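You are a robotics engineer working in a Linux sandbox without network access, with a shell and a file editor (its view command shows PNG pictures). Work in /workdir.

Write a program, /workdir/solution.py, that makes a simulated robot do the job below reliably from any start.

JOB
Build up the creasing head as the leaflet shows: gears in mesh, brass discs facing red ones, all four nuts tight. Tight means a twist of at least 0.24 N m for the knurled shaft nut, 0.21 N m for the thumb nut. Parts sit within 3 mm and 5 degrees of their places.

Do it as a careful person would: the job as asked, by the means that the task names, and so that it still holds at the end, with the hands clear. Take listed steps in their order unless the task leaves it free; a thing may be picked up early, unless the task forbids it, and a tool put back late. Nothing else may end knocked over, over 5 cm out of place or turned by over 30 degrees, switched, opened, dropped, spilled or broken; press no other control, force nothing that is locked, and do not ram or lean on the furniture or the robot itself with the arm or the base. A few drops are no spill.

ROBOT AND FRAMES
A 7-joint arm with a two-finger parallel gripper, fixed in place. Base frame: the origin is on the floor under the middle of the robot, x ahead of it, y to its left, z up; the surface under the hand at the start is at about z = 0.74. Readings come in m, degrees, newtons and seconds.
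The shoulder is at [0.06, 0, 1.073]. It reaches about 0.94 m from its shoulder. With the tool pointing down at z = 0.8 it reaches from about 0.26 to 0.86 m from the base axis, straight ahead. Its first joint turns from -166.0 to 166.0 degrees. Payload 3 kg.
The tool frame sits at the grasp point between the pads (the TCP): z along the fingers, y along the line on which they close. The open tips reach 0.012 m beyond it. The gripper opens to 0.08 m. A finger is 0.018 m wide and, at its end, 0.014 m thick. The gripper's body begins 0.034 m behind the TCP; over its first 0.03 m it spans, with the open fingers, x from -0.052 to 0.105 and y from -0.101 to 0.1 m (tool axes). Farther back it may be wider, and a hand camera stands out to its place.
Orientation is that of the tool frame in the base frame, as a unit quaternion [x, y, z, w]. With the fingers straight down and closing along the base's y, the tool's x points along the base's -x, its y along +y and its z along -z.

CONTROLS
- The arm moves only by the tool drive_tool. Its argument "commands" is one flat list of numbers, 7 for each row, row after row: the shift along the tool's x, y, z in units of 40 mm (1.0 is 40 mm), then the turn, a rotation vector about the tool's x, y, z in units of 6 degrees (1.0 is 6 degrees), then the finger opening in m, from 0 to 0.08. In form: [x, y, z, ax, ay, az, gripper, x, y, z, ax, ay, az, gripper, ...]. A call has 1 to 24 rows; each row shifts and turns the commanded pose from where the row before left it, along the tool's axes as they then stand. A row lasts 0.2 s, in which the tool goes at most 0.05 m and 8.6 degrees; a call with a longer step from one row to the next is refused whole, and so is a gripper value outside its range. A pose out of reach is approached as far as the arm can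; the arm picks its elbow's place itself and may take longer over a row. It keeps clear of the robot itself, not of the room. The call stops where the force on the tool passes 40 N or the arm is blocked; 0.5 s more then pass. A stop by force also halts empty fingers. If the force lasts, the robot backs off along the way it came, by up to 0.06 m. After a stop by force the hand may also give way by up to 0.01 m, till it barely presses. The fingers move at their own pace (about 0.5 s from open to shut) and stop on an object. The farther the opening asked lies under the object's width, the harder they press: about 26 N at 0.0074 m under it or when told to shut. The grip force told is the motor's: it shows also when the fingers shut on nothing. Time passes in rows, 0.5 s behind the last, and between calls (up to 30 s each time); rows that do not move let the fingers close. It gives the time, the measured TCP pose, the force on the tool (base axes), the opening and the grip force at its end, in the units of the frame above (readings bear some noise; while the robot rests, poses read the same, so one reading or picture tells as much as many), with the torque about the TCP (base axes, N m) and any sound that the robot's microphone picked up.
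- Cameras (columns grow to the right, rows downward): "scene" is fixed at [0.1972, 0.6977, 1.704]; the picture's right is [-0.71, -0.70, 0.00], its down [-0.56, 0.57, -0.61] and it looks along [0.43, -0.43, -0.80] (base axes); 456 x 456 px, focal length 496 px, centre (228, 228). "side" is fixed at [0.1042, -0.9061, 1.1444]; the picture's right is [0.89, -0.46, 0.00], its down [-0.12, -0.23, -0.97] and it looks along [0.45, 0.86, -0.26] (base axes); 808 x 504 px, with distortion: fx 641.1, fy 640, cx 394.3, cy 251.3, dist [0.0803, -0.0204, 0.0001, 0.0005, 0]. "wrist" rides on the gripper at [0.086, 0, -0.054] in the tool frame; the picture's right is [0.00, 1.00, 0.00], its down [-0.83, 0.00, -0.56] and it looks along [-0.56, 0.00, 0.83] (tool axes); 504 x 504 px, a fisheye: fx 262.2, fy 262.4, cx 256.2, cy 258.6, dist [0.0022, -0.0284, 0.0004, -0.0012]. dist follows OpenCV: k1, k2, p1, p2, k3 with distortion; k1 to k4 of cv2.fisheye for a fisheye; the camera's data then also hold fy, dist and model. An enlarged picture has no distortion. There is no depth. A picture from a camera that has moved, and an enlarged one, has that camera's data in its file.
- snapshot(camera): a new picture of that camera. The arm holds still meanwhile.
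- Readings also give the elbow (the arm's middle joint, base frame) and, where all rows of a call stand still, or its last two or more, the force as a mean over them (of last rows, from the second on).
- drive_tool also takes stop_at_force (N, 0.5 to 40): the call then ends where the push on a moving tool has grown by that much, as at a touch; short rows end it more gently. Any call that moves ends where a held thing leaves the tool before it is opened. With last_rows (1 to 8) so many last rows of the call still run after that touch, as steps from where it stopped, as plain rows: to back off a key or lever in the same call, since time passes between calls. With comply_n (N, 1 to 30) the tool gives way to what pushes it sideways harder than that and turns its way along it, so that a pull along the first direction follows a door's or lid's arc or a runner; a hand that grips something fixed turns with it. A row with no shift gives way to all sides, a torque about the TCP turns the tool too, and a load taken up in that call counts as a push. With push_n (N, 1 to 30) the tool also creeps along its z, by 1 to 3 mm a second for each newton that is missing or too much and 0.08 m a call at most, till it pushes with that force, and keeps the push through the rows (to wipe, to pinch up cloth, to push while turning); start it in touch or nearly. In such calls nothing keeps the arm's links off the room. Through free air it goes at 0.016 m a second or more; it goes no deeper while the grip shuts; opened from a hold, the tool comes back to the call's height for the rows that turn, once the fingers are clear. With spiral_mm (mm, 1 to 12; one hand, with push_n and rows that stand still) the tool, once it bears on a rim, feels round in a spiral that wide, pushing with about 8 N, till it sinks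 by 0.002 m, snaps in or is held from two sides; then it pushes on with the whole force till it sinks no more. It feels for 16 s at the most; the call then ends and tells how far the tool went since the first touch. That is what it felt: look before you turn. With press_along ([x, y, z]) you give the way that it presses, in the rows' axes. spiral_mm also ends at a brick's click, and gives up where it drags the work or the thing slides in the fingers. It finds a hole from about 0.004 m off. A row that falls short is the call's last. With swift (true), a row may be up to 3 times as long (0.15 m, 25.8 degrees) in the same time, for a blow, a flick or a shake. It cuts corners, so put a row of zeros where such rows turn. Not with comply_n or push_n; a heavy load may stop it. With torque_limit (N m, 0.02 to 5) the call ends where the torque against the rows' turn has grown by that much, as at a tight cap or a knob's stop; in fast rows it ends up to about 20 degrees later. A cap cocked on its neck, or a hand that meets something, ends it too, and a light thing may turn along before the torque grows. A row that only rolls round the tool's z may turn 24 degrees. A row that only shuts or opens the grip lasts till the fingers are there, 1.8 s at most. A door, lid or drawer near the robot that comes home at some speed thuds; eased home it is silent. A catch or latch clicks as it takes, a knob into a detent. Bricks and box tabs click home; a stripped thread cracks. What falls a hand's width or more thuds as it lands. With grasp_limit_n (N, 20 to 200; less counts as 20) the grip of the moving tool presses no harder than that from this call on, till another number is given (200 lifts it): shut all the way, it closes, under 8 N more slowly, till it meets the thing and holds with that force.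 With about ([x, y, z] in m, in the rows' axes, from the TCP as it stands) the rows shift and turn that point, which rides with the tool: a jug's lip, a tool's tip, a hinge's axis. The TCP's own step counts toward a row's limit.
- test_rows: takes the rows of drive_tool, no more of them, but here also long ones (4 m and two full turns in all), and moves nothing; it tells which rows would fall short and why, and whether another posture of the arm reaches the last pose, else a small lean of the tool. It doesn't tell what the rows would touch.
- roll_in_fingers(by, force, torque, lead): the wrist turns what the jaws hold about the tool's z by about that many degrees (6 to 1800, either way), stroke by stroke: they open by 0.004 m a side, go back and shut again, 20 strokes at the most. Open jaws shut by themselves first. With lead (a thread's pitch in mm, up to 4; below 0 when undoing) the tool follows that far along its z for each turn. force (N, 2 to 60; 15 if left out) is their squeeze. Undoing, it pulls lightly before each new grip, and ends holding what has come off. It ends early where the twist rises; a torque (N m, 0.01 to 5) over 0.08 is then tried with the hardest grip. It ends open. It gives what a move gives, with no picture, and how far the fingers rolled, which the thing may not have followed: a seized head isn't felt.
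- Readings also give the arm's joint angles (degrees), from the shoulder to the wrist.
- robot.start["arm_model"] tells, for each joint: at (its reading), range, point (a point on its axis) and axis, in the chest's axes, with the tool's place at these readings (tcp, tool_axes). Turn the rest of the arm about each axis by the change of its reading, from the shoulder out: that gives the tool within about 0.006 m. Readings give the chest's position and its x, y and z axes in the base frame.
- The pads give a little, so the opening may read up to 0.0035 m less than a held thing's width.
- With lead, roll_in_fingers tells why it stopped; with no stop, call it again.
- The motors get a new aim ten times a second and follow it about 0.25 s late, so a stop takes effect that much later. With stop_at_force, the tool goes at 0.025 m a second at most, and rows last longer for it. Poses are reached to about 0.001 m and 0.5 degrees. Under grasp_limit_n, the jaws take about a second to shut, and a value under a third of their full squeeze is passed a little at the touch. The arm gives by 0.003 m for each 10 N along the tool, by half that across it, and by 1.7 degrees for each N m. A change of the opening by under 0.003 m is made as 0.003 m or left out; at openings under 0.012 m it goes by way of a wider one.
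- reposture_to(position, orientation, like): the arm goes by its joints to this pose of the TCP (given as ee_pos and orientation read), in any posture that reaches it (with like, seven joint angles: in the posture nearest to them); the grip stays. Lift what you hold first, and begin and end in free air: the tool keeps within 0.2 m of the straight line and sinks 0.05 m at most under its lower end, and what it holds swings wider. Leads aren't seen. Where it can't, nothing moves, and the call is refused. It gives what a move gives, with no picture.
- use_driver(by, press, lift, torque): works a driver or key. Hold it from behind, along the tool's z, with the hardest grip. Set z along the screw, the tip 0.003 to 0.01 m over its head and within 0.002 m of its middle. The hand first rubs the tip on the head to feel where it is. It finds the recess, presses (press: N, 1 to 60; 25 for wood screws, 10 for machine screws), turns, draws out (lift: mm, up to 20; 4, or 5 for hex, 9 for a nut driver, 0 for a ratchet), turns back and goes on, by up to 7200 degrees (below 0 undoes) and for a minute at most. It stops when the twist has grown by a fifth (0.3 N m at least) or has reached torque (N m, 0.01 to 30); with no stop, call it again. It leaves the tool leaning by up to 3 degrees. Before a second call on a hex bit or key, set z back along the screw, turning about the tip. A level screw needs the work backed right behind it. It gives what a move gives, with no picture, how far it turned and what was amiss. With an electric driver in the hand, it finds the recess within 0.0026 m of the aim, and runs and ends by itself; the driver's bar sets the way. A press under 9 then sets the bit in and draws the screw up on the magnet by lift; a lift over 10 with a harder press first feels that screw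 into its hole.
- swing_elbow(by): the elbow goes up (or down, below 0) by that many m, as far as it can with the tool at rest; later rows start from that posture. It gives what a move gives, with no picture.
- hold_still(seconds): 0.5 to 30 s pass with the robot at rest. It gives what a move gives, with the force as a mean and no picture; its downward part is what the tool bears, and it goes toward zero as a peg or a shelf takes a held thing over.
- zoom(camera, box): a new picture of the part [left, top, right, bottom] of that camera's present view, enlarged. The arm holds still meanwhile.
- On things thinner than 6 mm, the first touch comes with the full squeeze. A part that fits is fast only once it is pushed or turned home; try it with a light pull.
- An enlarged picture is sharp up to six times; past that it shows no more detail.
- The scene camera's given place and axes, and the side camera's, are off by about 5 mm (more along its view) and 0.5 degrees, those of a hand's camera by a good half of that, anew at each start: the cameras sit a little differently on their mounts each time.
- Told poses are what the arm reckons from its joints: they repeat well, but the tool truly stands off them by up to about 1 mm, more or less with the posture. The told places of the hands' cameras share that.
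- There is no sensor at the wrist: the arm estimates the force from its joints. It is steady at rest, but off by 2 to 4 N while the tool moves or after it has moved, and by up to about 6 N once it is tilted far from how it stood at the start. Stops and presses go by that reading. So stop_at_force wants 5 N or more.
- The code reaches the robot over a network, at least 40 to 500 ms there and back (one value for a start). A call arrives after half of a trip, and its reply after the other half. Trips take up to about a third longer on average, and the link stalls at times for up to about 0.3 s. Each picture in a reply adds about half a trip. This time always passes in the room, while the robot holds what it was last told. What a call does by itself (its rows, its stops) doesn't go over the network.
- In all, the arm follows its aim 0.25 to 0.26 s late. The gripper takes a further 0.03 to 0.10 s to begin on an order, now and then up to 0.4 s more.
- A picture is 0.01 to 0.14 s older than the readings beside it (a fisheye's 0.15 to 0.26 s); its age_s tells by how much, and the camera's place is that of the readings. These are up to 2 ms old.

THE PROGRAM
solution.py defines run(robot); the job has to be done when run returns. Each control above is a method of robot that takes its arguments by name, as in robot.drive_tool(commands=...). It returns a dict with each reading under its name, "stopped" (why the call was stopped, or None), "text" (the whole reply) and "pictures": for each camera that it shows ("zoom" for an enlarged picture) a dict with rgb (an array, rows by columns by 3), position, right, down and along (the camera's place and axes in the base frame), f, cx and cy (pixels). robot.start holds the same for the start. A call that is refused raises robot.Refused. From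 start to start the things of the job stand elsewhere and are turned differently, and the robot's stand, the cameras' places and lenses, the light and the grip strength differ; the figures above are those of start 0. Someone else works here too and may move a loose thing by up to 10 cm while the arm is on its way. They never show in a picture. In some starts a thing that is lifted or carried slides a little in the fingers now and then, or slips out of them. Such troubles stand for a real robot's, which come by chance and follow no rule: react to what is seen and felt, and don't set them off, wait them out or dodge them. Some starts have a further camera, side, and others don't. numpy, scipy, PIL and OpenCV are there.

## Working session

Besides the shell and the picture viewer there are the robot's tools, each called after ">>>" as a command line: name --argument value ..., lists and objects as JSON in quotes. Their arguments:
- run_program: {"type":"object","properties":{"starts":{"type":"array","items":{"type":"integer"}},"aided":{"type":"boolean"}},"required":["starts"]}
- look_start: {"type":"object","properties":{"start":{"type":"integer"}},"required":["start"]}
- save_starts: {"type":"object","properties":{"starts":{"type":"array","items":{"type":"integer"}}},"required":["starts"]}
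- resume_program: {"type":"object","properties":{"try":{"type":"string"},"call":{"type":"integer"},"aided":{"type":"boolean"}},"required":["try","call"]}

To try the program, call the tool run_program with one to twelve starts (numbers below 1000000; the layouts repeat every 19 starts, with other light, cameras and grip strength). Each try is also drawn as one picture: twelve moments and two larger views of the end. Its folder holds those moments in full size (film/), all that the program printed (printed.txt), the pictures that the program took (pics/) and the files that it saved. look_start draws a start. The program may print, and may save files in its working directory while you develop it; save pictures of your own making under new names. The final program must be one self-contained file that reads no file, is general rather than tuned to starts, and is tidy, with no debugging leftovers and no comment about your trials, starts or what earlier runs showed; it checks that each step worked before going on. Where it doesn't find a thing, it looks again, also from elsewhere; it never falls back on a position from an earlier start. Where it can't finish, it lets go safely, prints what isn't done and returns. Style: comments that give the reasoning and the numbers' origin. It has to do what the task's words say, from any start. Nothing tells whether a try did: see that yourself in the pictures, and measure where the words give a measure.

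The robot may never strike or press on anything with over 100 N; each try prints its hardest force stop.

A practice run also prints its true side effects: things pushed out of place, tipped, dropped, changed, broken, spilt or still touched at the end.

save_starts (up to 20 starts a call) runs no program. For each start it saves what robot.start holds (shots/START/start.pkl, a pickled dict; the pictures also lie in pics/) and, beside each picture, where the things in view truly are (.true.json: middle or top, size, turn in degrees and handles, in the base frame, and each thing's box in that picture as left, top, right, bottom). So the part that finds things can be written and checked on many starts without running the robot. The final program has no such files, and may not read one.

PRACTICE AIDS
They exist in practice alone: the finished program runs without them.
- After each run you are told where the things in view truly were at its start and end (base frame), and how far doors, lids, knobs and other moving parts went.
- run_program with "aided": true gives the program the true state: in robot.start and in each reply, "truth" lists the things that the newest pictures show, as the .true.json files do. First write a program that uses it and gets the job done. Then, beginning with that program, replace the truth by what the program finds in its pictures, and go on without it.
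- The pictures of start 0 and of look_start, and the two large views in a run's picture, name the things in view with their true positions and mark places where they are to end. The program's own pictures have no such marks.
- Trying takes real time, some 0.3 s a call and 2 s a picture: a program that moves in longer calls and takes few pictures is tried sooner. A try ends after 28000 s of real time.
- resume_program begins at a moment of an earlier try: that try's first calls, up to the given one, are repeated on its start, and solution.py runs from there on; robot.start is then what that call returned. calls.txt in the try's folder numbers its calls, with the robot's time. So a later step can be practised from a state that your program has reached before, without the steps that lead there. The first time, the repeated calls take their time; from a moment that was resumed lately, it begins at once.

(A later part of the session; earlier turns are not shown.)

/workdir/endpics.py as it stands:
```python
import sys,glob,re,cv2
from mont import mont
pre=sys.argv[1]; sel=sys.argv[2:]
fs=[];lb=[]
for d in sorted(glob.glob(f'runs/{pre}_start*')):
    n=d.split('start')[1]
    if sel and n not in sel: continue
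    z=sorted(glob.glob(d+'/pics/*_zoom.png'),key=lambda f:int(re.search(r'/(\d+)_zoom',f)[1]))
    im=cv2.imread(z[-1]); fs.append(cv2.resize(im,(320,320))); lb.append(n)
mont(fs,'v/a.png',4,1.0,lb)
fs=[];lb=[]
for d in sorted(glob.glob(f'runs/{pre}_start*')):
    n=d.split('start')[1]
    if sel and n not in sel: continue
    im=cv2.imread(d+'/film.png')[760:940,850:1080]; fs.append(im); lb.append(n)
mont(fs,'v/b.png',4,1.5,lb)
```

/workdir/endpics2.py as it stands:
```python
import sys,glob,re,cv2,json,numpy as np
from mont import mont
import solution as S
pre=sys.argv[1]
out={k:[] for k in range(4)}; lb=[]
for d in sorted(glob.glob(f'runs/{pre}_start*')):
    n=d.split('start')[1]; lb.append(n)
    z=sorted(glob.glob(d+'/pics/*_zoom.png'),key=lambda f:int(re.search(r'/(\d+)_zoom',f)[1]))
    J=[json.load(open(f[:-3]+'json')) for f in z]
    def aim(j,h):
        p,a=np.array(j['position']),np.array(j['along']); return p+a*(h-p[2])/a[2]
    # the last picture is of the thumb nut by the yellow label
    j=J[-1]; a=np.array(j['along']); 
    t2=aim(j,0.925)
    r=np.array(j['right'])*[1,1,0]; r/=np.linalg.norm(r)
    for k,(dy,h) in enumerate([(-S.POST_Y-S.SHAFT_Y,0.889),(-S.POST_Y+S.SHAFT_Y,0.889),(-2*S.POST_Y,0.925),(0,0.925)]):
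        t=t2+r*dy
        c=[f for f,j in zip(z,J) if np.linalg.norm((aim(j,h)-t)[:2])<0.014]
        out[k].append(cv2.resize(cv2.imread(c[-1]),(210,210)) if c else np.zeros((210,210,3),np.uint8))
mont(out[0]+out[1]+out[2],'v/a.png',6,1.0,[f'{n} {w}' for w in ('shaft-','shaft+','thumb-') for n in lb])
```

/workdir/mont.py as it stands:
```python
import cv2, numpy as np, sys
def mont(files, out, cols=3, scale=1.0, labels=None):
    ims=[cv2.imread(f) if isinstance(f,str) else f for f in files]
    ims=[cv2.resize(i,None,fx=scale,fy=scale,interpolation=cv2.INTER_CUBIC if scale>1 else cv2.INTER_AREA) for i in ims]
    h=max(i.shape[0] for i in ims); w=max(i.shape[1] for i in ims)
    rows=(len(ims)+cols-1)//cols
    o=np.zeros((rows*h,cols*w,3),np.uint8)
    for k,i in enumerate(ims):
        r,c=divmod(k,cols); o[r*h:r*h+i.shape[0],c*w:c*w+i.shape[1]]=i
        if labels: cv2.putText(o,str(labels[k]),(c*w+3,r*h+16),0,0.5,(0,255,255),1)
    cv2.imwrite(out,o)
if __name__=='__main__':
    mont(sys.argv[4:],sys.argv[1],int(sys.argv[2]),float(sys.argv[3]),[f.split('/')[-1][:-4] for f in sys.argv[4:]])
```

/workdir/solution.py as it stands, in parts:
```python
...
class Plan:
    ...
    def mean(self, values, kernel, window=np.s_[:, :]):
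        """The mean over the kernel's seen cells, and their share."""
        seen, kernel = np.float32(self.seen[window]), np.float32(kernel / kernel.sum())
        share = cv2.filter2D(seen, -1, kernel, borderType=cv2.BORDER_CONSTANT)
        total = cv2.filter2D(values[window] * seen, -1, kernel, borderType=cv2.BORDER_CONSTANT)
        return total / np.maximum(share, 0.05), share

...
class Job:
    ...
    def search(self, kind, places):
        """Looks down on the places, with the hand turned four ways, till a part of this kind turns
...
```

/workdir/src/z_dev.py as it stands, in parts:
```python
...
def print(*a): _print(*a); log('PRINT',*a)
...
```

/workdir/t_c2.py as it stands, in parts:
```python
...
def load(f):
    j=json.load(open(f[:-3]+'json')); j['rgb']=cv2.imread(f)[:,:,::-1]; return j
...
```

View /workdir/v/c.png

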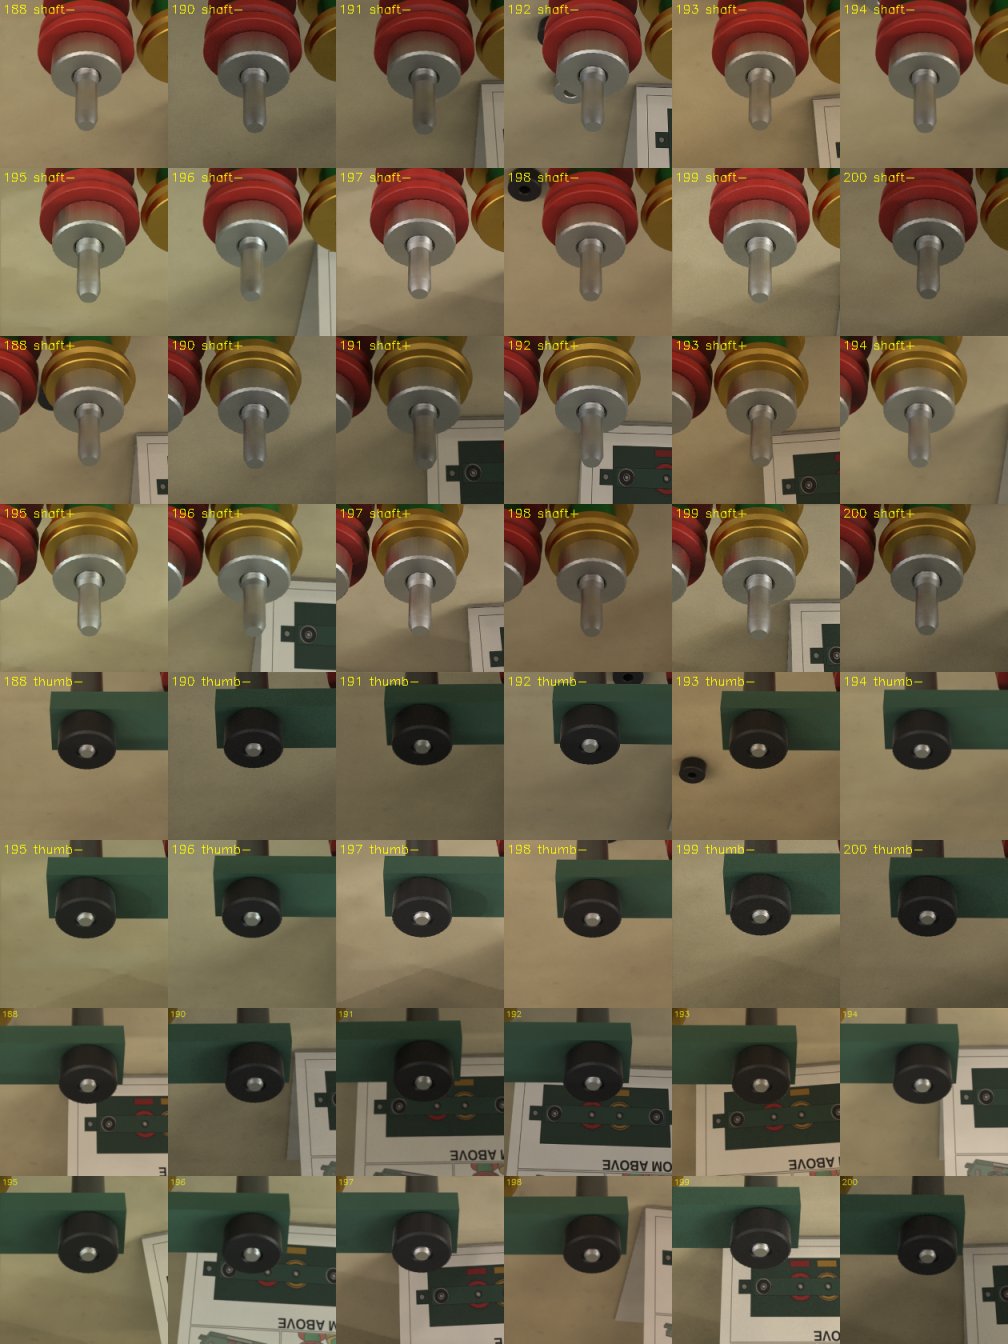

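>>> run_program --starts '[201,202,203,204,205,206,207,208,209,210]' --aided false

```text
start 201: the program ran to its end; ended at 1312 s after 905 calls; force stops 0; side effects: none; picture: runs/054_start201/film.png
truly, at the start (base frame, m): drive gear middle [0.539, 0.107, 0.746], turned 174.0 degrees; short blue spacer middle [0.766, -0.5, 0.746], turned -10.0 degrees; brass creasing disc middle [0.777, 0.399, 0.747], turned 28.0 degrees; long yellow spacer middle [0.652, -0.205, 0.754], turned 126.0 degrees; brass creasing disc middle [0.755, 0.268, 0.747], turned -87.0 degrees; medium green spacer middle [0.577, -0.354, 0.75], turned 87.0 degrees; brass creasing disc middle [0.621, 0.381, 0.747], turned -152.0 degrees; drive gear middle [0.423, -0.019, 0.746], turned -121.0 degrees; short blue spacer middle [0.69, -0.456, 0.746], turned -31.0 degrees; red grooved disc middle [0.783, -0.015, 0.747], turned -127.0 degrees; long yellow spacer middle [0.584, -0.001, 0.754], turned 151.0 degrees; red grooved disc middle [0.767, -0.121, 0.747], turned -18.0 degrees; medium green spacer middle [0.785, 0.122, 0.75], turned 145.0 degrees; red grooved disc middle [0.421, -0.392, 0.747], turned 165.0 degrees; bridge bar middle [0.517, -0.156, 0.746], turned 94.0 degrees; knurled shaft nut middle [0.444, -0.223, 0.747], turned 147.0 degrees
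truly, at the end (base frame, m): drive gear middle [0.66, -0.075, 0.766], turned 172.0 degrees; short blue spacer middle [0.66, -0.025, 0.778], turned -23.0 degrees; brass creasing disc middle [0.66, -0.025, 0.867], turned 36.0 degrees; long yellow spacer middle [0.66, -0.025, 0.812], turned 180.0 degrees; brass creasing disc middle [0.66, -0.025, 0.791], turned -88.0 degrees; medium green spacer middle [0.66, -0.025, 0.85], turned 85.0 degrees; brass creasing disc middle [0.66, -0.025, 0.833], turned -161.0 degrees; drive gear middle [0.66, -0.025, 0.766], turned -129.0 degrees; short blue spacer middle [0.66, -0.075, 0.778], turned -18.0 degrees; red grooved disc middle [0.66, -0.075, 0.867], turned -132.0 degrees; long yellow spacer middle [0.66, -0.075, 0.812], turned -145.0 degrees; red grooved disc middle [0.66, -0.075, 0.833], turned -21.0 degrees; medium green spacer middle [0.66, -0.075, 0.85], turned -168.0 degrees; red grooved disc middle [0.66, -0.075, 0.791], turned 161.0 degrees; bridge bar middle [0.66, -0.05, 0.905], turned -90.0 degrees; knurled shaft nut middle [0.66, -0.075, 0.881], turned 167.0 degrees
Trying again: the long yellow spacer is no longer where it was seen.
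The creasing head is built up, and its four nuts are tight.

start 202: the program ran to its end; ended at 1251 s after 880 calls; force stops 0; side effects: none; picture: runs/054_start202/film.png
truly, at the start (base frame, m): drive gear middle [0.76, 0.364, 0.746], turned -88.0 degrees; short blue spacer middle [0.568, -0.082, 0.746], turned -54.0 degrees; brass creasing disc middle [0.387, 0.539, 0.747], turned 119.0 degrees; long yellow spacer middle [0.891, 0.014, 0.754], turned 132.0 degrees; brass creasing disc middle [0.507, 0.489, 0.747], turned -107.0 degrees; medium green spacer middle [0.684, -0.01, 0.75], turned -76.0 degrees; brass creasing disc middle [0.568, 0.243, 0.747], turned -111.0 degrees; drive gear middle [0.77, 0.237, 0.746], turned 67.0 degrees; short blue spacer middle [0.776, -0.003, 0.746], turned -168.0 degrees; red grooved disc middle [0.366, -0.142, 0.747], turned -62.0 degrees; long yellow spacer middle [0.781, 0.136, 0.754], turned 47.0 degrees; red grooved disc middle [0.685, -0.131, 0.747], turned -141.0 degrees; medium green spacer middle [0.509, 0.354, 0.75], turned -73.0 degrees; red grooved disc middle [0.816, -0.189, 0.747], turned 2.0 degrees; bridge bar middle [0.495, 0.073, 0.746], turned 43.0 degrees; knurled shaft nut middle [0.595, -0.32, 0.747], turned -139.0 degrees
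truly, at the end (base frame, m): drive gear middle [0.66, 0.125, 0.766], turned -95.0 degrees; short blue spacer middle [0.66, 0.125, 0.778], turned -57.0 degrees; brass creasing disc middle [0.66, 0.175, 0.867], turned 113.0 degrees; long yellow spacer middle [0.66, 0.175, 0.812], turned 76.0 degrees; brass creasing disc middle [0.66, 0.175, 0.833], turned -109.0 degrees; medium green spacer middle [0.66, 0.175, 0.85], turned -80.0 degrees; brass creasing disc middle [0.66, 0.175, 0.791], turned -47.0 degrees; drive gear middle [0.66, 0.175, 0.766], turned 65.0 degrees; short blue spacer middle [0.66, 0.175, 0.778], turned -158.0 degrees; red grooved disc middle [0.66, 0.125, 0.833], turned -68.0 degrees; long yellow spacer middle [0.66, 0.125, 0.812], turned 51.0 degrees; red grooved disc middle [0.66, 0.125, 0.791], turned -140.0 degrees; medium green spacer middle [0.66, 0.125, 0.85], turned -89.0 degrees; red grooved disc middle [0.66, 0.125, 0.867], turned -7.0 degrees; bridge bar middle [0.66, 0.15, 0.905], turned 90.0 degrees; knurled shaft nut middle [0.66, 0.175, 0.881], turned -114.0 degrees
The creasing head is built up, and its four nuts are tight.

start 203: the program ran to its end; ended at 1572 s after 990 calls; force stops 0; side effects: none; picture: runs/054_start203/film.png
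truly, at the start (base frame, m): drive gear middle [0.415, 0.547, 0.746], turned -10.0 degrees; short blue spacer middle [0.488, -0.074, 0.746], turned -151.0 degrees; brass creasing disc middle [0.43, 0.078, 0.747], turned 150.0 degrees; long yellow spacer middle [0.892, 0.087, 0.754], turned -156.0 degrees; brass creasing disc middle [0.57, 0.467, 0.747], turned 79.0 degrees; medium green spacer middle [0.36, -0.189, 0.75], turned 13.0 degrees; brass creasing disc middle [0.528, 0.372, 0.747], turned 55.0 degrees; drive gear middle [0.715, 0.336, 0.746], turned -77.0 degrees; short blue spacer middle [0.777, 0.11, 0.746], turned 173.0 degrees; red grooved disc middle [0.801, 0.027, 0.747], turned 88.0 degrees; long yellow spacer middle [0.621, 0.321, 0.754], turned 148.0 degrees; red grooved disc middle [0.632, -0.05, 0.747], turned 117.0 degrees; medium green spacer middle [0.789, 0.468, 0.75], turned -2.0 degrees; red grooved disc middle [0.816, -0.116, 0.747], turned -178.0 degrees; bridge bar middle [0.544, 0.102, 0.746], turned -86.0 degrees; knurled shaft nut middle [0.712, -0.013, 0.747], turned -140.0 degrees
truly, at the end (base frame, m): drive gear middle [0.66, 0.175, 0.766], turned -8.0 degrees; short blue spacer middle [0.66, 0.125, 0.778], turned -129.0 degrees; brass creasing disc middle [0.66, 0.175, 0.791], turned 148.0 degrees; long yellow spacer middle [0.66, 0.174, 0.812], turned -171.0 degrees; brass creasing disc middle [0.66, 0.175, 0.867], turned 75.0 degrees; medium green spacer middle [0.66, 0.125, 0.85], turned 11.0 degrees; brass creasing disc middle [0.66, 0.175, 0.833], turned 54.0 degrees; drive gear middle [0.66, 0.125, 0.766], turned -92.0 degrees; short blue spacer middle [0.66, 0.175, 0.778], turned 162.0 degrees; red grooved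 disc middle [0.66, 0.125, 0.833], turned 86.0 degrees; long yellow spacer middle [0.66, 0.125, 0.812], turned 173.0 degrees; red grooved disc middle [0.66, 0.125, 0.791], turned 123.0 degrees; medium green spacer middle [0.66, 0.175, 0.85], turned -9.0 degrees; red grooved disc middle [0.66, 0.125, 0.867], turned 177.0 degrees; bridge bar middle [0.66, 0.149, 0.905], turned -90.0 degrees; knurled shaft nut middle [0.66, 0.175, 0.881], turned -112.0 degrees
The creasing head is built up, and its four nuts are tight.

start 204: the program ran to its end; ended at 1403 s after 935 calls; force stops 0; side effects: none; picture: runs/054_start204/film.png
truly, at the start (base frame, m): drive gear middle [0.585, 0.331, 0.746], turned 103.0 degrees; short blue spacer middle [0.428, -0.017, 0.746], turned -178.0 degrees; brass creasing disc middle [0.751, 0.093, 0.747], turned -128.0 degrees; long yellow spacer middle [0.9, -0.163, 0.754], turned 28.0 degrees; brass creasing disc middle [0.752, 0.386, 0.747], turned 116.0 degrees; medium green spacer middle [0.586, -0.194, 0.75], turned 49.0 degrees; brass creasing disc middle [0.608, 0.486, 0.747], turned -155.0 degrees; drive gear middle [0.44, 0.436, 0.746], turned -172.0 degrees; short blue spacer middle [0.53, -0.271, 0.746], turned 63.0 degrees; red grooved disc middle [0.755, -0.254, 0.747], turned 179.0 degrees; long yellow spacer middle [0.774, 0.482, 0.754], turned 80.0 degrees; red grooved disc middle [0.387, 0.119, 0.747], turned -115.0 degrees; medium green spacer middle [0.663, 0.351, 0.75], turned -100.0 degrees; red grooved disc middle [0.427, -0.102, 0.747], turned 71.0 degrees; bridge bar middle [0.419, 0.314, 0.746], turned 13.0 degrees; knurled shaft nut middle [0.549, 0.094, 0.747], turned -94.0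 degrees
truly, at the end (base frame, m): drive gear middle [0.66, 0.125, 0.766], turned 121.0 degrees; short blue spacer middle [0.66, 0.125, 0.778], turned -163.0 degrees; brass creasing disc middle [0.66, 0.175, 0.867], turned -138.0 degrees; long yellow spacer middle [0.66, 0.125, 0.812], turned 12.0 degrees; brass creasing disc middle [0.66, 0.175, 0.791], turned 112.0 degrees; medium green spacer middle [0.66, 0.175, 0.85], turned 34.0 degrees; brass creasing disc middle [0.66, 0.175, 0.833], turned -160.0 degrees; drive gear middle [0.66, 0.175, 0.766], turned -168.0 degrees; short blue spacer middle [0.66, 0.175, 0.778], turned 94.0 degrees; red grooved disc middle [0.66, 0.125, 0.867], turned 154.0 degrees; long yellow spacer middle [0.66, 0.175, 0.812], turned 63.0 degrees; red grooved disc middle [0.66, 0.125, 0.791], turned -135.0 degrees; medium green spacer middle [0.66, 0.125, 0.85], turned -88.0 degrees; red grooved disc middle [0.66, 0.125, 0.833], turned 73.0 degrees; bridge bar middle [0.66, 0.15, 0.905], turned 90.0 degrees; knurled shaft nut middle [0.66, 0.125, 0.881], turned -34.0 degrees
Trying again: the drive gear slipped out of the fingers.
Trying again: the red disc slipped out of the fingers.
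Trying again: the brass disc slipped out of the fingers.
Trying again: the shaft nut is no longer where it was seen.
The creasing head is built up, and its four nuts are tight.

start 205: the program ran to its end; ended at 1290 s after 894 calls; force stops 0; side effects: none; picture: runs/054_start205/film.png
truly, at the start (base frame, m): drive gear middle [0.672, 0.377, 0.746], turned 104.0 degrees; short blue spacer middle [0.55, -0.161, 0.746], turned -67.0 degrees; brass creasing disc middle [0.67, 0.219, 0.747], turned 115.0 degrees; long yellow spacer middle [0.652, -0.176, 0.754], turned 13.0 degrees; brass creasing disc middle [0.577, 0.357, 0.747], turned -157.0 degrees; medium green spacer middle [0.786, -0.175, 0.75], turned 141.0 degrees; brass creasing disc middle [0.612, 0.461, 0.747], turned -88.0 degrees; drive gear middle [0.368, 0.222, 0.746], turned -124.0 degrees; short blue spacer middle [0.737, 0.124, 0.746], turned -164.0 degrees; red grooved disc middle [0.743, 0.06, 0.747], turned 99.0 degrees; long yellow spacer middle [0.446, -0.047, 0.754], turned -44.0 degrees; red grooved disc middle [0.808, -0.085, 0.747], turned 28.0 degrees; medium green spacer middle [0.77, 0.456, 0.75], turned -23.0 degrees; red grooved disc middle [0.415, -0.172, 0.747], turned 73.0 degrees; bridge bar middle [0.545, 0.089, 0.746], turned -85.0 degrees; knurled shaft nut middle [0.77, -0.261, 0.747], turned 53.0 degrees
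truly, at the end (base frame, m): drive gear middle [0.66, 0.075, 0.766], turned 94.0 degrees; short blue spacer middle [0.66, 0.025, 0.778], turned -78.0 degrees; brass creasing disc middle [0.66, 0.075, 0.791], turned 82.0 degrees; long yellow spacer middle [0.66, 0.075, 0.812], turned 12.0 degrees; brass creasing disc middle [0.66, 0.075, 0.833], turned -164.0 degrees; medium green spacer middle [0.66, 0.025, 0.85], turned 138.0 degrees; brass creasing disc middle [0.66, 0.075, 0.867], turned -98.0 degrees; drive gear middle [0.66, 0.025, 0.766], turned -106.0 degrees; short blue spacer middle [0.66, 0.075, 0.778], turned -167.0 degrees; red grooved disc middle [0.66, 0.025, 0.867], turned 93.0 degrees; long yellow spacer middle [0.66, 0.025, 0.812], turned -49.0 degrees; red grooved disc middle [0.66, 0.025, 0.833], turned 18.0 degrees; medium green spacer middle [0.66, 0.075, 0.85], turned -33.0 degrees; red grooved disc middle [0.66, 0.025, 0.791], turned 75.0 degrees; bridge bar middle [0.661, 0.05, 0.905], turned -90.0 degrees; knurled shaft nut middle [0.66, 0.075, 0.881], turned 74.0 degrees
The creasing head is built up, and its four nuts are tight.

start 206: the program ran to its end; ended at 1398 s after 907 calls; force stops 0; side effects: none; picture: runs/054_start206/film.png
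truly, at the start (base frame, m): drive gear middle [0.551, 0.502, 0.746], turned -93.0 degrees; short blue spacer middle [0.449, -0.132, 0.746], turned 130.0 degrees; brass creasing disc middle [0.524, 0.304, 0.747], turned -93.0 degrees; long yellow spacer middle [0.54, -0.017, 0.754], turned 103.0 degrees; brass creasing disc middle [0.739, 0.187, 0.747], turned -6.0 degrees; medium green spacer middle [0.515, -0.291, 0.75], turned 57.0 degrees; brass creasing disc middle [0.417, 0.46, 0.747], turned 58.0 degrees; drive gear middle [0.665, 0.321, 0.746], turned -50.0 degrees; short blue spacer middle [0.681, -0.141, 0.746], turned 5.0 degrees; red grooved disc middle [0.628, -0.218, 0.747], turned 174.0 degrees; long yellow spacer middle [0.732, 0.062, 0.754], turned -17.0 degrees; red grooved disc middle [0.696, -0.064, 0.747], turned 50.0 degrees; medium green spacer middle [0.719, 0.41, 0.75], turned -8.0 degrees; red grooved disc middle [0.559, -0.084, 0.747], turned 26.0 degrees; bridge bar middle [0.437, 0.096, 0.746], turned 167.0 degrees; knurled shaft nut middle [0.757, -0.216, 0.747], turned -21.0 degrees
truly, at the end (base frame, m): drive gear middle [0.66, 0.175, 0.766], turned -94.0 degrees; short blue spacer middle [0.66, 0.125, 0.778], turned 121.0 degrees; brass creasing disc middle [0.66, 0.175, 0.833], turned -98.0 degrees; long yellow spacer middle [0.66, 0.125, 0.812], turned 104.0 degrees; brass creasing disc middle [0.66, 0.175, 0.791], turned -9.0 degrees; medium green spacer middle [0.66, 0.175, 0.85], turned 51.0 degrees; brass creasing disc middle [0.66, 0.175, 0.867], turned 52.0 degrees; drive gear middle [0.66, 0.125, 0.766], turned -76.0 degrees; short blue spacer middle [0.66, 0.175, 0.778], turned 0.0 degrees; red grooved disc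 middle [0.66, 0.125, 0.833], turned 170.0 degrees; long yellow spacer middle [0.66, 0.175, 0.812], turned -49.0 degrees; red grooved disc middle [0.66, 0.125, 0.867], turned 40.0 degrees; medium green spacer middle [0.66, 0.125, 0.85], turned -15.0 degrees; red grooved disc middle [0.66, 0.125, 0.791], turned 28.0 degrees; bridge bar middle [0.661, 0.15, 0.905], turned -90.0 degrees; knurled shaft nut middle [0.66, 0.125, 0.881], turned 2.0 degrees
Trying again: the drive gear slipped out of the fingers.
Trying again: the brass disc is no longer where it was seen.
The creasing head is built up, and its four nuts are tight.

start 207: the program ran to its end; ended at 1777 s after 1008 calls; force stops 0; side effects: none; picture: runs/054_start207/film.png
truly, at the start (base frame, m): drive gear middle [0.628, 0.231, 0.746], turned 79.0 degrees; short blue spacer middle [0.79, -0.388, 0.746], turned -149.0 degrees; brass creasing disc middle [0.478, 0.046, 0.747], turned 53.0 degrees; long yellow spacer middle [0.595, -0.32, 0.754], turned 15.0 degrees; brass creasing disc middle [0.538, 0.3, 0.747], turned 35.0 degrees; medium green spacer middle [0.893, -0.225, 0.75], turned 119.0 degrees; brass creasing disc middle [0.576, 0.1, 0.747], turned 136.0 degrees; drive gear middle [0.67, 0.107, 0.746], turned -82.0 degrees; short blue spacer middle [0.494, -0.232, 0.746], turned 90.0 degrees; red grooved disc middle [0.722, -0.505, 0.747], turned 86.0 degrees; long yellow spacer middle [0.743, 0.22, 0.754], turned 159.0 degrees; red grooved disc middle [0.638, -0.461, 0.747], turned 138.0 degrees; medium green spacer middle [0.629, 0.296, 0.75], turned -166.0 degrees; red grooved disc middle [0.705, -0.292, 0.747], turned -133.0 degrees; bridge bar middle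 [0.572, -0.075, 0.746], turned 85.0 degrees; knurled shaft nut middle [0.645, -0.378, 0.747], turned 174.0 degrees
truly, at the end (base frame, m): drive gear middle [0.66, -0.125, 0.766], turned 71.0 degrees; short blue spacer middle [0.66, -0.125, 0.778], turned -157.0 degrees; brass creasing disc middle [0.66, -0.125, 0.791], turned 48.0 degrees; long yellow spacer middle [0.66, -0.175, 0.812], turned 13.0 degrees; brass creasing disc middle [0.66, -0.125, 0.867], turned 23.0 degrees; medium green spacer middle [0.66, -0.125, 0.85], turned 94.0 degrees; brass creasing disc middle [0.66, -0.125, 0.833], turned 131.0 degrees; drive gear middle [0.66, -0.175, 0.766], turned -81.0 degrees; short blue spacer middle [0.66, -0.175, 0.778], turned 104.0 degrees; red grooved disc middle [0.66, -0.175, 0.833], turned 77.0 degrees; long yellow spacer middle [0.66, -0.125, 0.812], turned 176.0 degrees; red grooved disc middle [0.66, -0.175, 0.791], turned 133.0 degrees; medium green spacer middle [0.66, -0.175, 0.85], turned -172.0 degrees; red grooved disc middle [0.66, -0.175, 0.867], turned -149.0 degrees; bridge bar middle [0.659, -0.15, 0.905], turned 90.0 degrees; knurled shaft nut middle [0.66, -0.175, 0.881], turned -171.0 degrees
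Trying again: the long yellow spacer slipped out of the fingers.
Trying again: the medium green spacer slipped out of the fingers.
Trying again: the shaft nut slipped out of the fingers.
Trying again: there is no room to turn the shaft nut over.
The creasing head is built up, and its four nuts are tight.

start 208: the program ran to its end; ended at 1952 s after 1030 calls; force stops 0; side effects: none; picture: runs/054_start208/film.png
truly, at the start (base frame, m): drive gear middle [0.326, -0.273, 0.746], turned 130.0 degrees; short blue spacer middle [0.095, -0.81, 0.746], turned 128.0 degrees; brass creasing disc middle [0.429, -0.455, 0.747], turned -6.0 degrees; long yellow spacer middle [0.501, -0.639, 0.754], turned 40.0 degrees; brass creasing disc middle [0.816, -0.338, 0.747], turned -111.0 degrees; medium green spacer middle [0.168, -0.495, 0.75], turned 37.0 degrees; brass creasing disc middle [0.61, -0.428, 0.747], turned 47.0 degrees; drive gear middle [0.604, -0.273, 0.746], turned 84.0 degrees; short blue spacer middle [0.543, -0.587, 0.746], turned 85.0 degrees; red grooved disc middle [0.273, -0.676, 0.747], turned -90.0 degrees; long yellow spacer middle [0.565, -0.341, 0.754], turned 135.0 degrees; red grooved disc middle [0.16, -0.75, 0.747], turned -82.0 degrees; medium green spacer middle [0.579, -0.498, 0.75], turned -15.0 degrees; red grooved disc middle [0.08, -0.578, 0.747], turned -99.0 degrees; bridge bar middle [0.231, -0.468, 0.746], turned -48.0 degrees; knurled shaft nut middle [0.504, -0.711, 0.747], turned 63.0 degrees
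truly, at the end (base frame, m): drive gear middle [0.414, -0.59, 0.766], turned 125.0 degrees; short blue spacer middle [0.414, -0.591, 0.778], turned 120.0 degrees; brass creasing disc middle [0.449, -0.555, 0.791], turned 55.0 degrees; long yellow spacer middle [0.449, -0.555, 0.812], turned 27.0 degrees; brass creasing disc middle [0.449, -0.555, 0.867], turned -117.0 degrees; medium green spacer middle [0.449, -0.555, 0.85], turned 29.0 degrees; brass creasing disc middle [0.449, -0.555, 0.833], turned 46.0 degrees; drive gear middle [0.449, -0.555, 0.766], turned 79.0 degrees; short blue spacer middle [0.449, -0.555, 0.778], turned 84.0 degrees; red grooved disc middle [0.414, -0.59, 0.791], turned -91.0 degrees; long yellow spacer middle [0.414, -0.59, 0.812], turned 131.0 degrees; red grooved disc middle [0.414, -0.591, 0.833], turned -90.0 degrees; medium green spacer middle [0.414, -0.59, 0.85], turned -36.0 degrees; red grooved disc middle [0.414, -0.591, 0.867], turned -110.0 degrees; bridge bar middle [0.432, -0.573, 0.905], turned 45.0 degrees; knurled shaft nut middle [0.414, -0.59, 0.881], turned 84.0 degrees
Trying again: the drive gear is no longer where it was seen.
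Trying again: the drive gear slipped out of the fingers.
Trying again: the shaft nut slipped out of the fingers.
The creasing head is built up, and its four nuts are tight.

start 209: the program ran to its end; ended at 1444 s after 893 calls; force stops 0; side effects: none; picture: runs/054_start209/film.png
truly, at the start (base frame, m): drive gear middle [0.447, 0.356, 0.746], turned 47.0 degrees; short blue spacer middle [0.628, -0.255, 0.746], turned -30.0 degrees; brass creasing disc middle [0.493, 0.491, 0.747], turned -161.0 degrees; long yellow spacer middle [0.598, -0.153, 0.754], turned -48.0 degrees; brass creasing disc middle [0.633, 0.392, 0.747], turned -79.0 degrees; medium green spacer middle [0.56, -0.229, 0.75], turned -115.0 degrees; brass creasing disc middle [0.645, 0.288, 0.747], turned 107.0 degrees; drive gear middle [0.584, 0.173, 0.746], turned 38.0 degrees; short blue spacer middle [0.793, -0.018, 0.746], turned -140.0 degrees; red grooved disc middle [0.737, 0.089, 0.747], turned -109.0 degrees; long yellow spacer middle [0.685, -0.098, 0.754], turned 12.0 degrees; red grooved disc middle [0.873, 0.054, 0.747], turned -152.0 degrees; medium green spacer middle [0.734, 0.386, 0.75], turned -113.0 degrees; red grooved disc middle [0.843, -0.097, 0.747], turned 29.0 degrees; bridge bar middle [0.471, 0.045, 0.746], turned -4.0 degrees; knurled shaft nut middle [0.81, -0.331, 0.747], turned 18.0 degrees
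truly, at the end (base frame, m): drive gear middle [0.66, 0.075, 0.766], turned 55.0 degrees; short blue spacer middle [0.66, 0.025, 0.778], turned -25.0 degrees; brass creasing disc middle [0.66, 0.075, 0.867], turned -167.0 degrees; long yellow spacer middle [0.66, 0.025, 0.812], turned -53.0 degrees; brass creasing disc middle [0.66, 0.075, 0.833], turned -83.0 degrees; medium green spacer middle [0.66, 0.025, 0.85], turned -129.0 degrees; brass creasing disc middle [0.66, 0.075, 0.791], turned 101.0 degrees; drive gear middle [0.66, 0.025, 0.766], turned 7.0 degrees; short blue spacer middle [0.66, 0.075, 0.778], turned -140.0 degrees; red grooved disc middle [0.66, 0.025, 0.867], turned -119.0 degrees; long yellow spacer middle [0.66, 0.075, 0.812], turned 2.0 degrees; red grooved disc middle [0.66, 0.025, 0.833], turned -161.0 degrees; medium green spacer middle [0.66, 0.075, 0.85], turned -117.0 degrees; red grooved disc middle [0.66, 0.025, 0.791], turned 42.0 degrees; bridge bar middle [0.66, 0.05, 0.905], turned 90.0 degrees; knurled shaft nut middle [0.66, 0.075, 0.881], turned 32.0 degrees
Trying again: the shaft nut is no longer where it was seen.
The creasing head is built up, and its four nuts are tight.

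start 210: the program ran to its end; ended at 1357 s after 887 calls; force stops 0; side effects: none; picture: runs/054_start210/film.png
truly, at the start (base frame, m): drive gear middle [0.739, 0.246, 0.746], turned 169.0 degrees; short blue spacer middle [0.683, -0.176, 0.746], turned -97.0 degrees; brass creasing disc middle [0.784, 0.119, 0.747], turned -132.0 degrees; long yellow spacer middle [0.841, -0.031, 0.754], turned -84.0 degrees; brass creasing disc middle [0.575, 0.298, 0.747], turned -147.0 degrees; medium green spacer middle [0.809, 0.044, 0.75], turned 171.0 degrees; brass creasing disc middle [0.614, 0.128, 0.747], turned -146.0 degrees; drive gear middle [0.51, 0.154, 0.746], turned -99.0 degrees; short blue spacer middle [0.799, -0.19, 0.746], turned 101.0 degrees; red grooved disc middle [0.863, -0.226, 0.747], turned -85.0 degrees; long yellow spacer middle [0.543, 0.465, 0.754], turned -124.0 degrees; red grooved disc middle [0.459, -0.287, 0.747], turned -21.0 degrees; medium green spacer middle [0.741, 0.38, 0.75], turned 135.0 degrees; red grooved disc middle [0.571, -0.075, 0.747], turned 51.0 degrees; bridge bar middle [0.488, 0.036, 0.746], turned -173.0 degrees; knurled shaft nut middle [0.401, -0.133, 0.747], turned -40.0 degrees
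truly, at the end (base frame, m): drive gear middle [0.71, 0.025, 0.766], turned 162.0 degrees; short blue spacer middle [0.71, -0.025, 0.778], turned -75.0 degrees; brass creasing disc middle [0.71, 0.025, 0.867], turned -143.0 degrees; long yellow spacer middle [0.71, -0.025, 0.812], turned -69.0 degrees; brass creasing disc middle [0.71, 0.025, 0.833], turned -153.0 degrees; medium green spacer middle [0.71, 0.025, 0.85], turned 153.0 degrees; brass creasing disc middle [0.71, 0.025, 0.791], turned -173.0 degrees; drive gear middle [0.71, -0.025, 0.766], turned -100.0 degrees; red grooved disc middle [0.71, -0.025, 0.867], turned -99.0 degrees; long yellow spacer middle [0.71, 0.025, 0.812], turned -116.0 degrees; red grooved disc middle [0.71, -0.025, 0.833], turned -35.0 degrees; medium green spacer middle [0.71, -0.025, 0.85], turned 127.0 degrees; red grooved disc middle [0.71, -0.025, 0.791], turned 38.0 degrees; bridge bar middle [0.71, 0.0, 0.905], turned -90.0 degrees; knurled shaft nut middle [0.71, 0.025, 0.881], turned -22.0 degrees; knurled shaft nut middle [0.71, -0.025, 0.881], turned -161.0 degrees
Trying again: the medium green spacer slipped out of the fingers.
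Trying again: the shaft nut is no longer where it was seen.
The creasing head is built up, and its four nuts are tight.
```

```bash
cd /workdir; python3 endpics.py 054; cp v/a.png v/last_thumb.png; python3 endpics2.py 054; python3 - <<'EOF'
import cv2,numpy as np,glob,re
a=cv2.imread('/workdir/v/a.png'); t=cv2.imread('/workdir/v/last_thumb.png')
tiles=[cv2.resize(t[r*320:(r+1)*320,c*320:(c+1)*320],(210,210),interpolation=cv2.INTER_AREA) for r in range(3) for c in range(4)][:10]
for d in ('053_start188','054_start210'):
    z=sorted(glob.glob(f'/workdir/runs/{d}/pics/*_zoom.png'),key=lambda f:int(re.search(r'/(\d+)_zoom',f)[1]))
    def blue(f):
        im=cv2.imread(f).astype(int); return ((im[...,0]>im[...,2]+25)&(im[...,0]>im[...,1]+10)).mean()
    last=[f for f in z[:16] if blue(f)>0.04]
    im=cv2.resize(cv2.imread(last[3]),(210,210),interpolation=cv2.INTER_AREA); cv2.putText(im,d[-3:]+' blue+',(3,14),0,0.45,(0,255,255),1); tiles.append(im)
b=np.vstack([np.hstack(tiles[:6]),np.hstack(tiles[6:])])
cv2.imwrite('/workdir/v/c.png',cv2.resize(np.vstack([a,b]),None,fx=0.8,fy=0.8,interpolation=cv2.INTER_AREA))
EOF
cmp solution.py final_053.py && cmp solution.py runs/054_start210/solution.py && echo same
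for p in runs/053_* runs/054_*; do echo -n "${p##*start}:$(grep -c 'slipped out' $p/printed.txt) "; done; echo; cat runs/05[34]_*/printed.txt | sed -E 's/(drive gear|short blue spacer|long yellow spacer|medium green spacer|red disc|brass disc|shaft nut|thumb nut|bridge bar)/X/' | sort | uniq -c; grep -l "no longer" runs/05[34]_*/printed.txt | wc -l; grep -n -i "start [0-9]\|trial\|debug\|open(" solution.py
```

```text
same
188:3 190:0 191:0 192:0 193:0 194:3 195:2 196:0 197:0 198:0 199:2 200:1 201:0 202:0 203:0 204:3 205:0 206:1 207:3 208:2 209:0 210:1 
     22 The creasing head is built up, and its four nuts are tight.
      1 Trying again: the X cannot be made out from close by.
      1 Trying again: the X has slid in the fingers.
      9 Trying again: the X is no longer where it was seen.
     21 Trying again: the X slipped out of the fingers.
      1 Trying again: the fingers did not get round the X.
      1 Trying again: there is no room to turn the X over.
9Traceback (most recent call last):
  File "<stdin>", line 9, in <module>
IndexError: list index out of range
```

```bash
cd /workdir; python3 - <<'EOF'
import cv2,numpy as np,glob,re,json
a=cv2.imread('/workdir/v/a.png'); t=cv2.imread('/workdir/v/last_thumb.png')
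tiles=[cv2.resize(t[r*320:(r+1)*320,c*320:(c+1)*320],(210,210),interpolation=cv2.INTER_AREA) for r in range(3) for c in range(4)][:10]
for d,seat in (('053_start188',(0.66,-0.125)),('054_start210',(0.71,0.025))):
    z=sorted(glob.glob(f'/workdir/runs/{d}/pics/*_zoom.png'),key=lambda f:int(re.search(r'/(\d+)_zoom',f)[1]))
    def off(f):
        j=json.load(open(f[:-3]+'json')); p,al=np.array(j['position']),np.array(j['along'])
        return np.linalg.norm((p+al*(0.786-p[2])/al[2])[:2]-seat)
    f=min(z,key=off); print(f,off(f))
    im=cv2.resize(cv2.imread(f),(210,210),interpolation=cv2.INTER_AREA); cv2.putText(im,d[-3:]+' blue+',(3,14),0,0.45,(0,255,255),1); tiles.append(im)
b=np.vstack([np.hstack(tiles[:6]),np.hstack(tiles[6:])])
cv2.imwrite('/workdir/v/c.png',cv2.resize(np.vstack([a,b]),None,fx=0.8,fy=0.8,interpolation=cv2.INTER_AREA))
EOF
```

```text
/workdir/runs/053_start188/pics/770_zoom.png 0.007165638365299847
/workdir/runs/054_start210/pics/718_zoom.png 0.005631291356410962
```

```bash
cd /workdir; python3 - <<'EOF'
import cv2,numpy as np,glob,re,json
a=cv2.imread('/workdir/v/a.png'); t=cv2.imread('/workdir/v/last_thumb.png')
tiles=[cv2.resize(t[r*320:(r+1)*320,c*320:(c+1)*320],(210,210),interpolation=cv2.INTER_AREA) for r in range(3) for c in range(4)][:10]
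for d,seat in (('053_start188',(0.66,-0.125)),('054_start210',(0.71,0.025))):
    z=sorted(glob.glob(f'/workdir/runs/{d}/pics/*_zoom.png'),key=lambda f:int(re.search(r'/(\d+)_zoom',f)[1]))
    def off(f):
        j=json.load(open(f[:-3]+'json')); p,al=np.array(j['position']),np.array(j['along'])
        return np.linalg.norm((p+al*(0.786-p[2])/al[2])[:2]-seat)
    c=[f for f in z[2:16] if off(f)<0.02]; print(c); f=c[1]
    im=cv2.resize(cv2.imread(f),(210,210),interpolation=cv2.INTER_AREA); cv2.putText(im,d[-3:]+' blue+',(3,14),0,0.45,(0,255,255),1); tiles.append(im)
b=np.vstack([np.hstack(tiles[:6]),np.hstack(tiles[6:])])
cv2.imwrite('/workdir/v/c.png',cv2.resize(np.vstack([a,b]),None,fx=0.8,fy=0.8,interpolation=cv2.INTER_AREA))
EOF
```

```text
['/workdir/runs/053_start188/pics/083_zoom.png', '/workdir/runs/053_start188/pics/141_zoom.png', '/workdir/runs/053_start188/pics/177_zoom.png']
['/workdir/runs/054_start210/pics/070_zoom.png', '/workdir/runs/054_start210/pics/127_zoom.png', '/workdir/runs/054_start210/pics/164_zoom.png']
```

View /workdir/v/c.png

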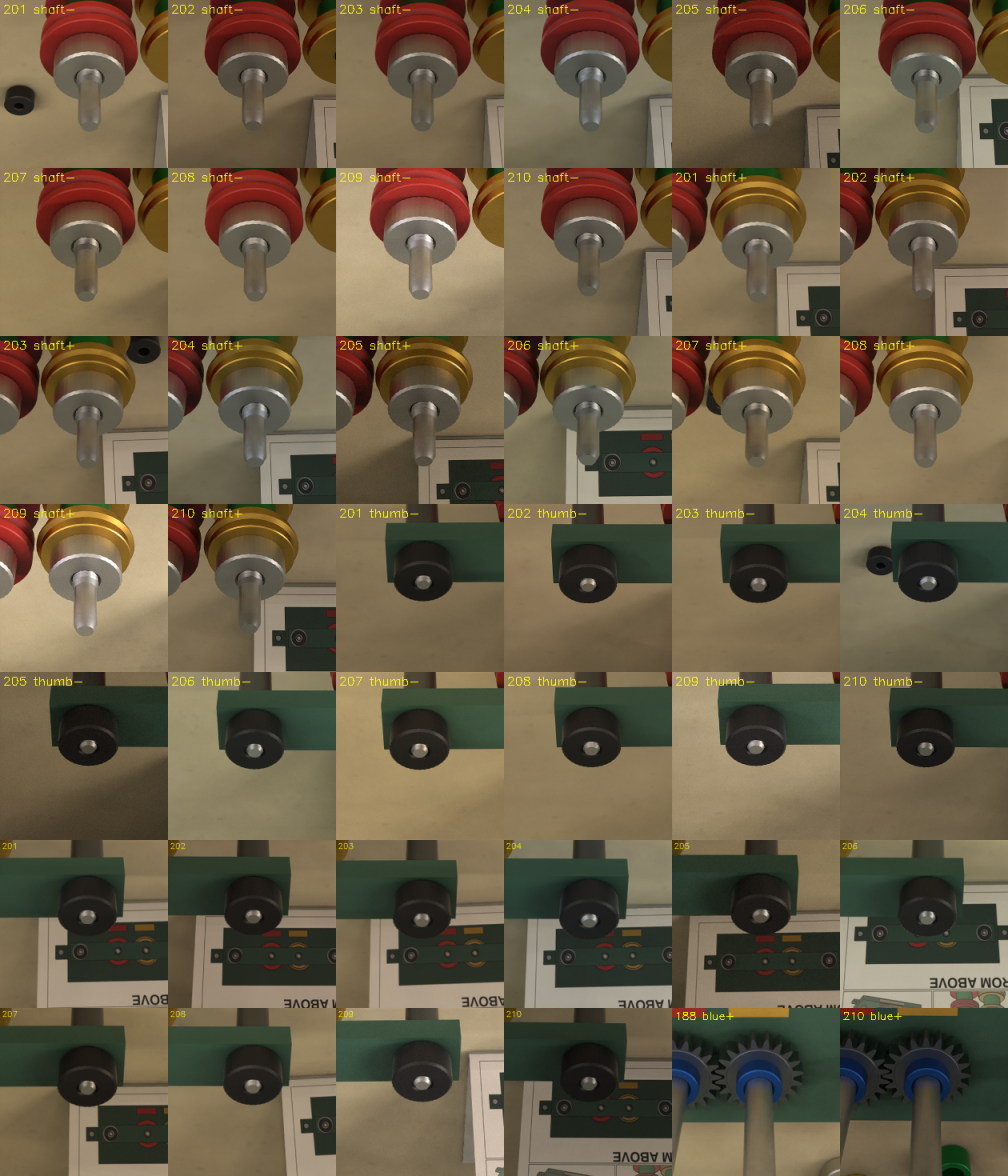

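```bash
cd /workdir && cmp solution.py final_053.py && echo same && python3 -m py_compile solution.py && wc -l solution.py && ls runs | tail -3
```

```text
same
2032 solution.py
054_start208
054_start209
054_start210
```

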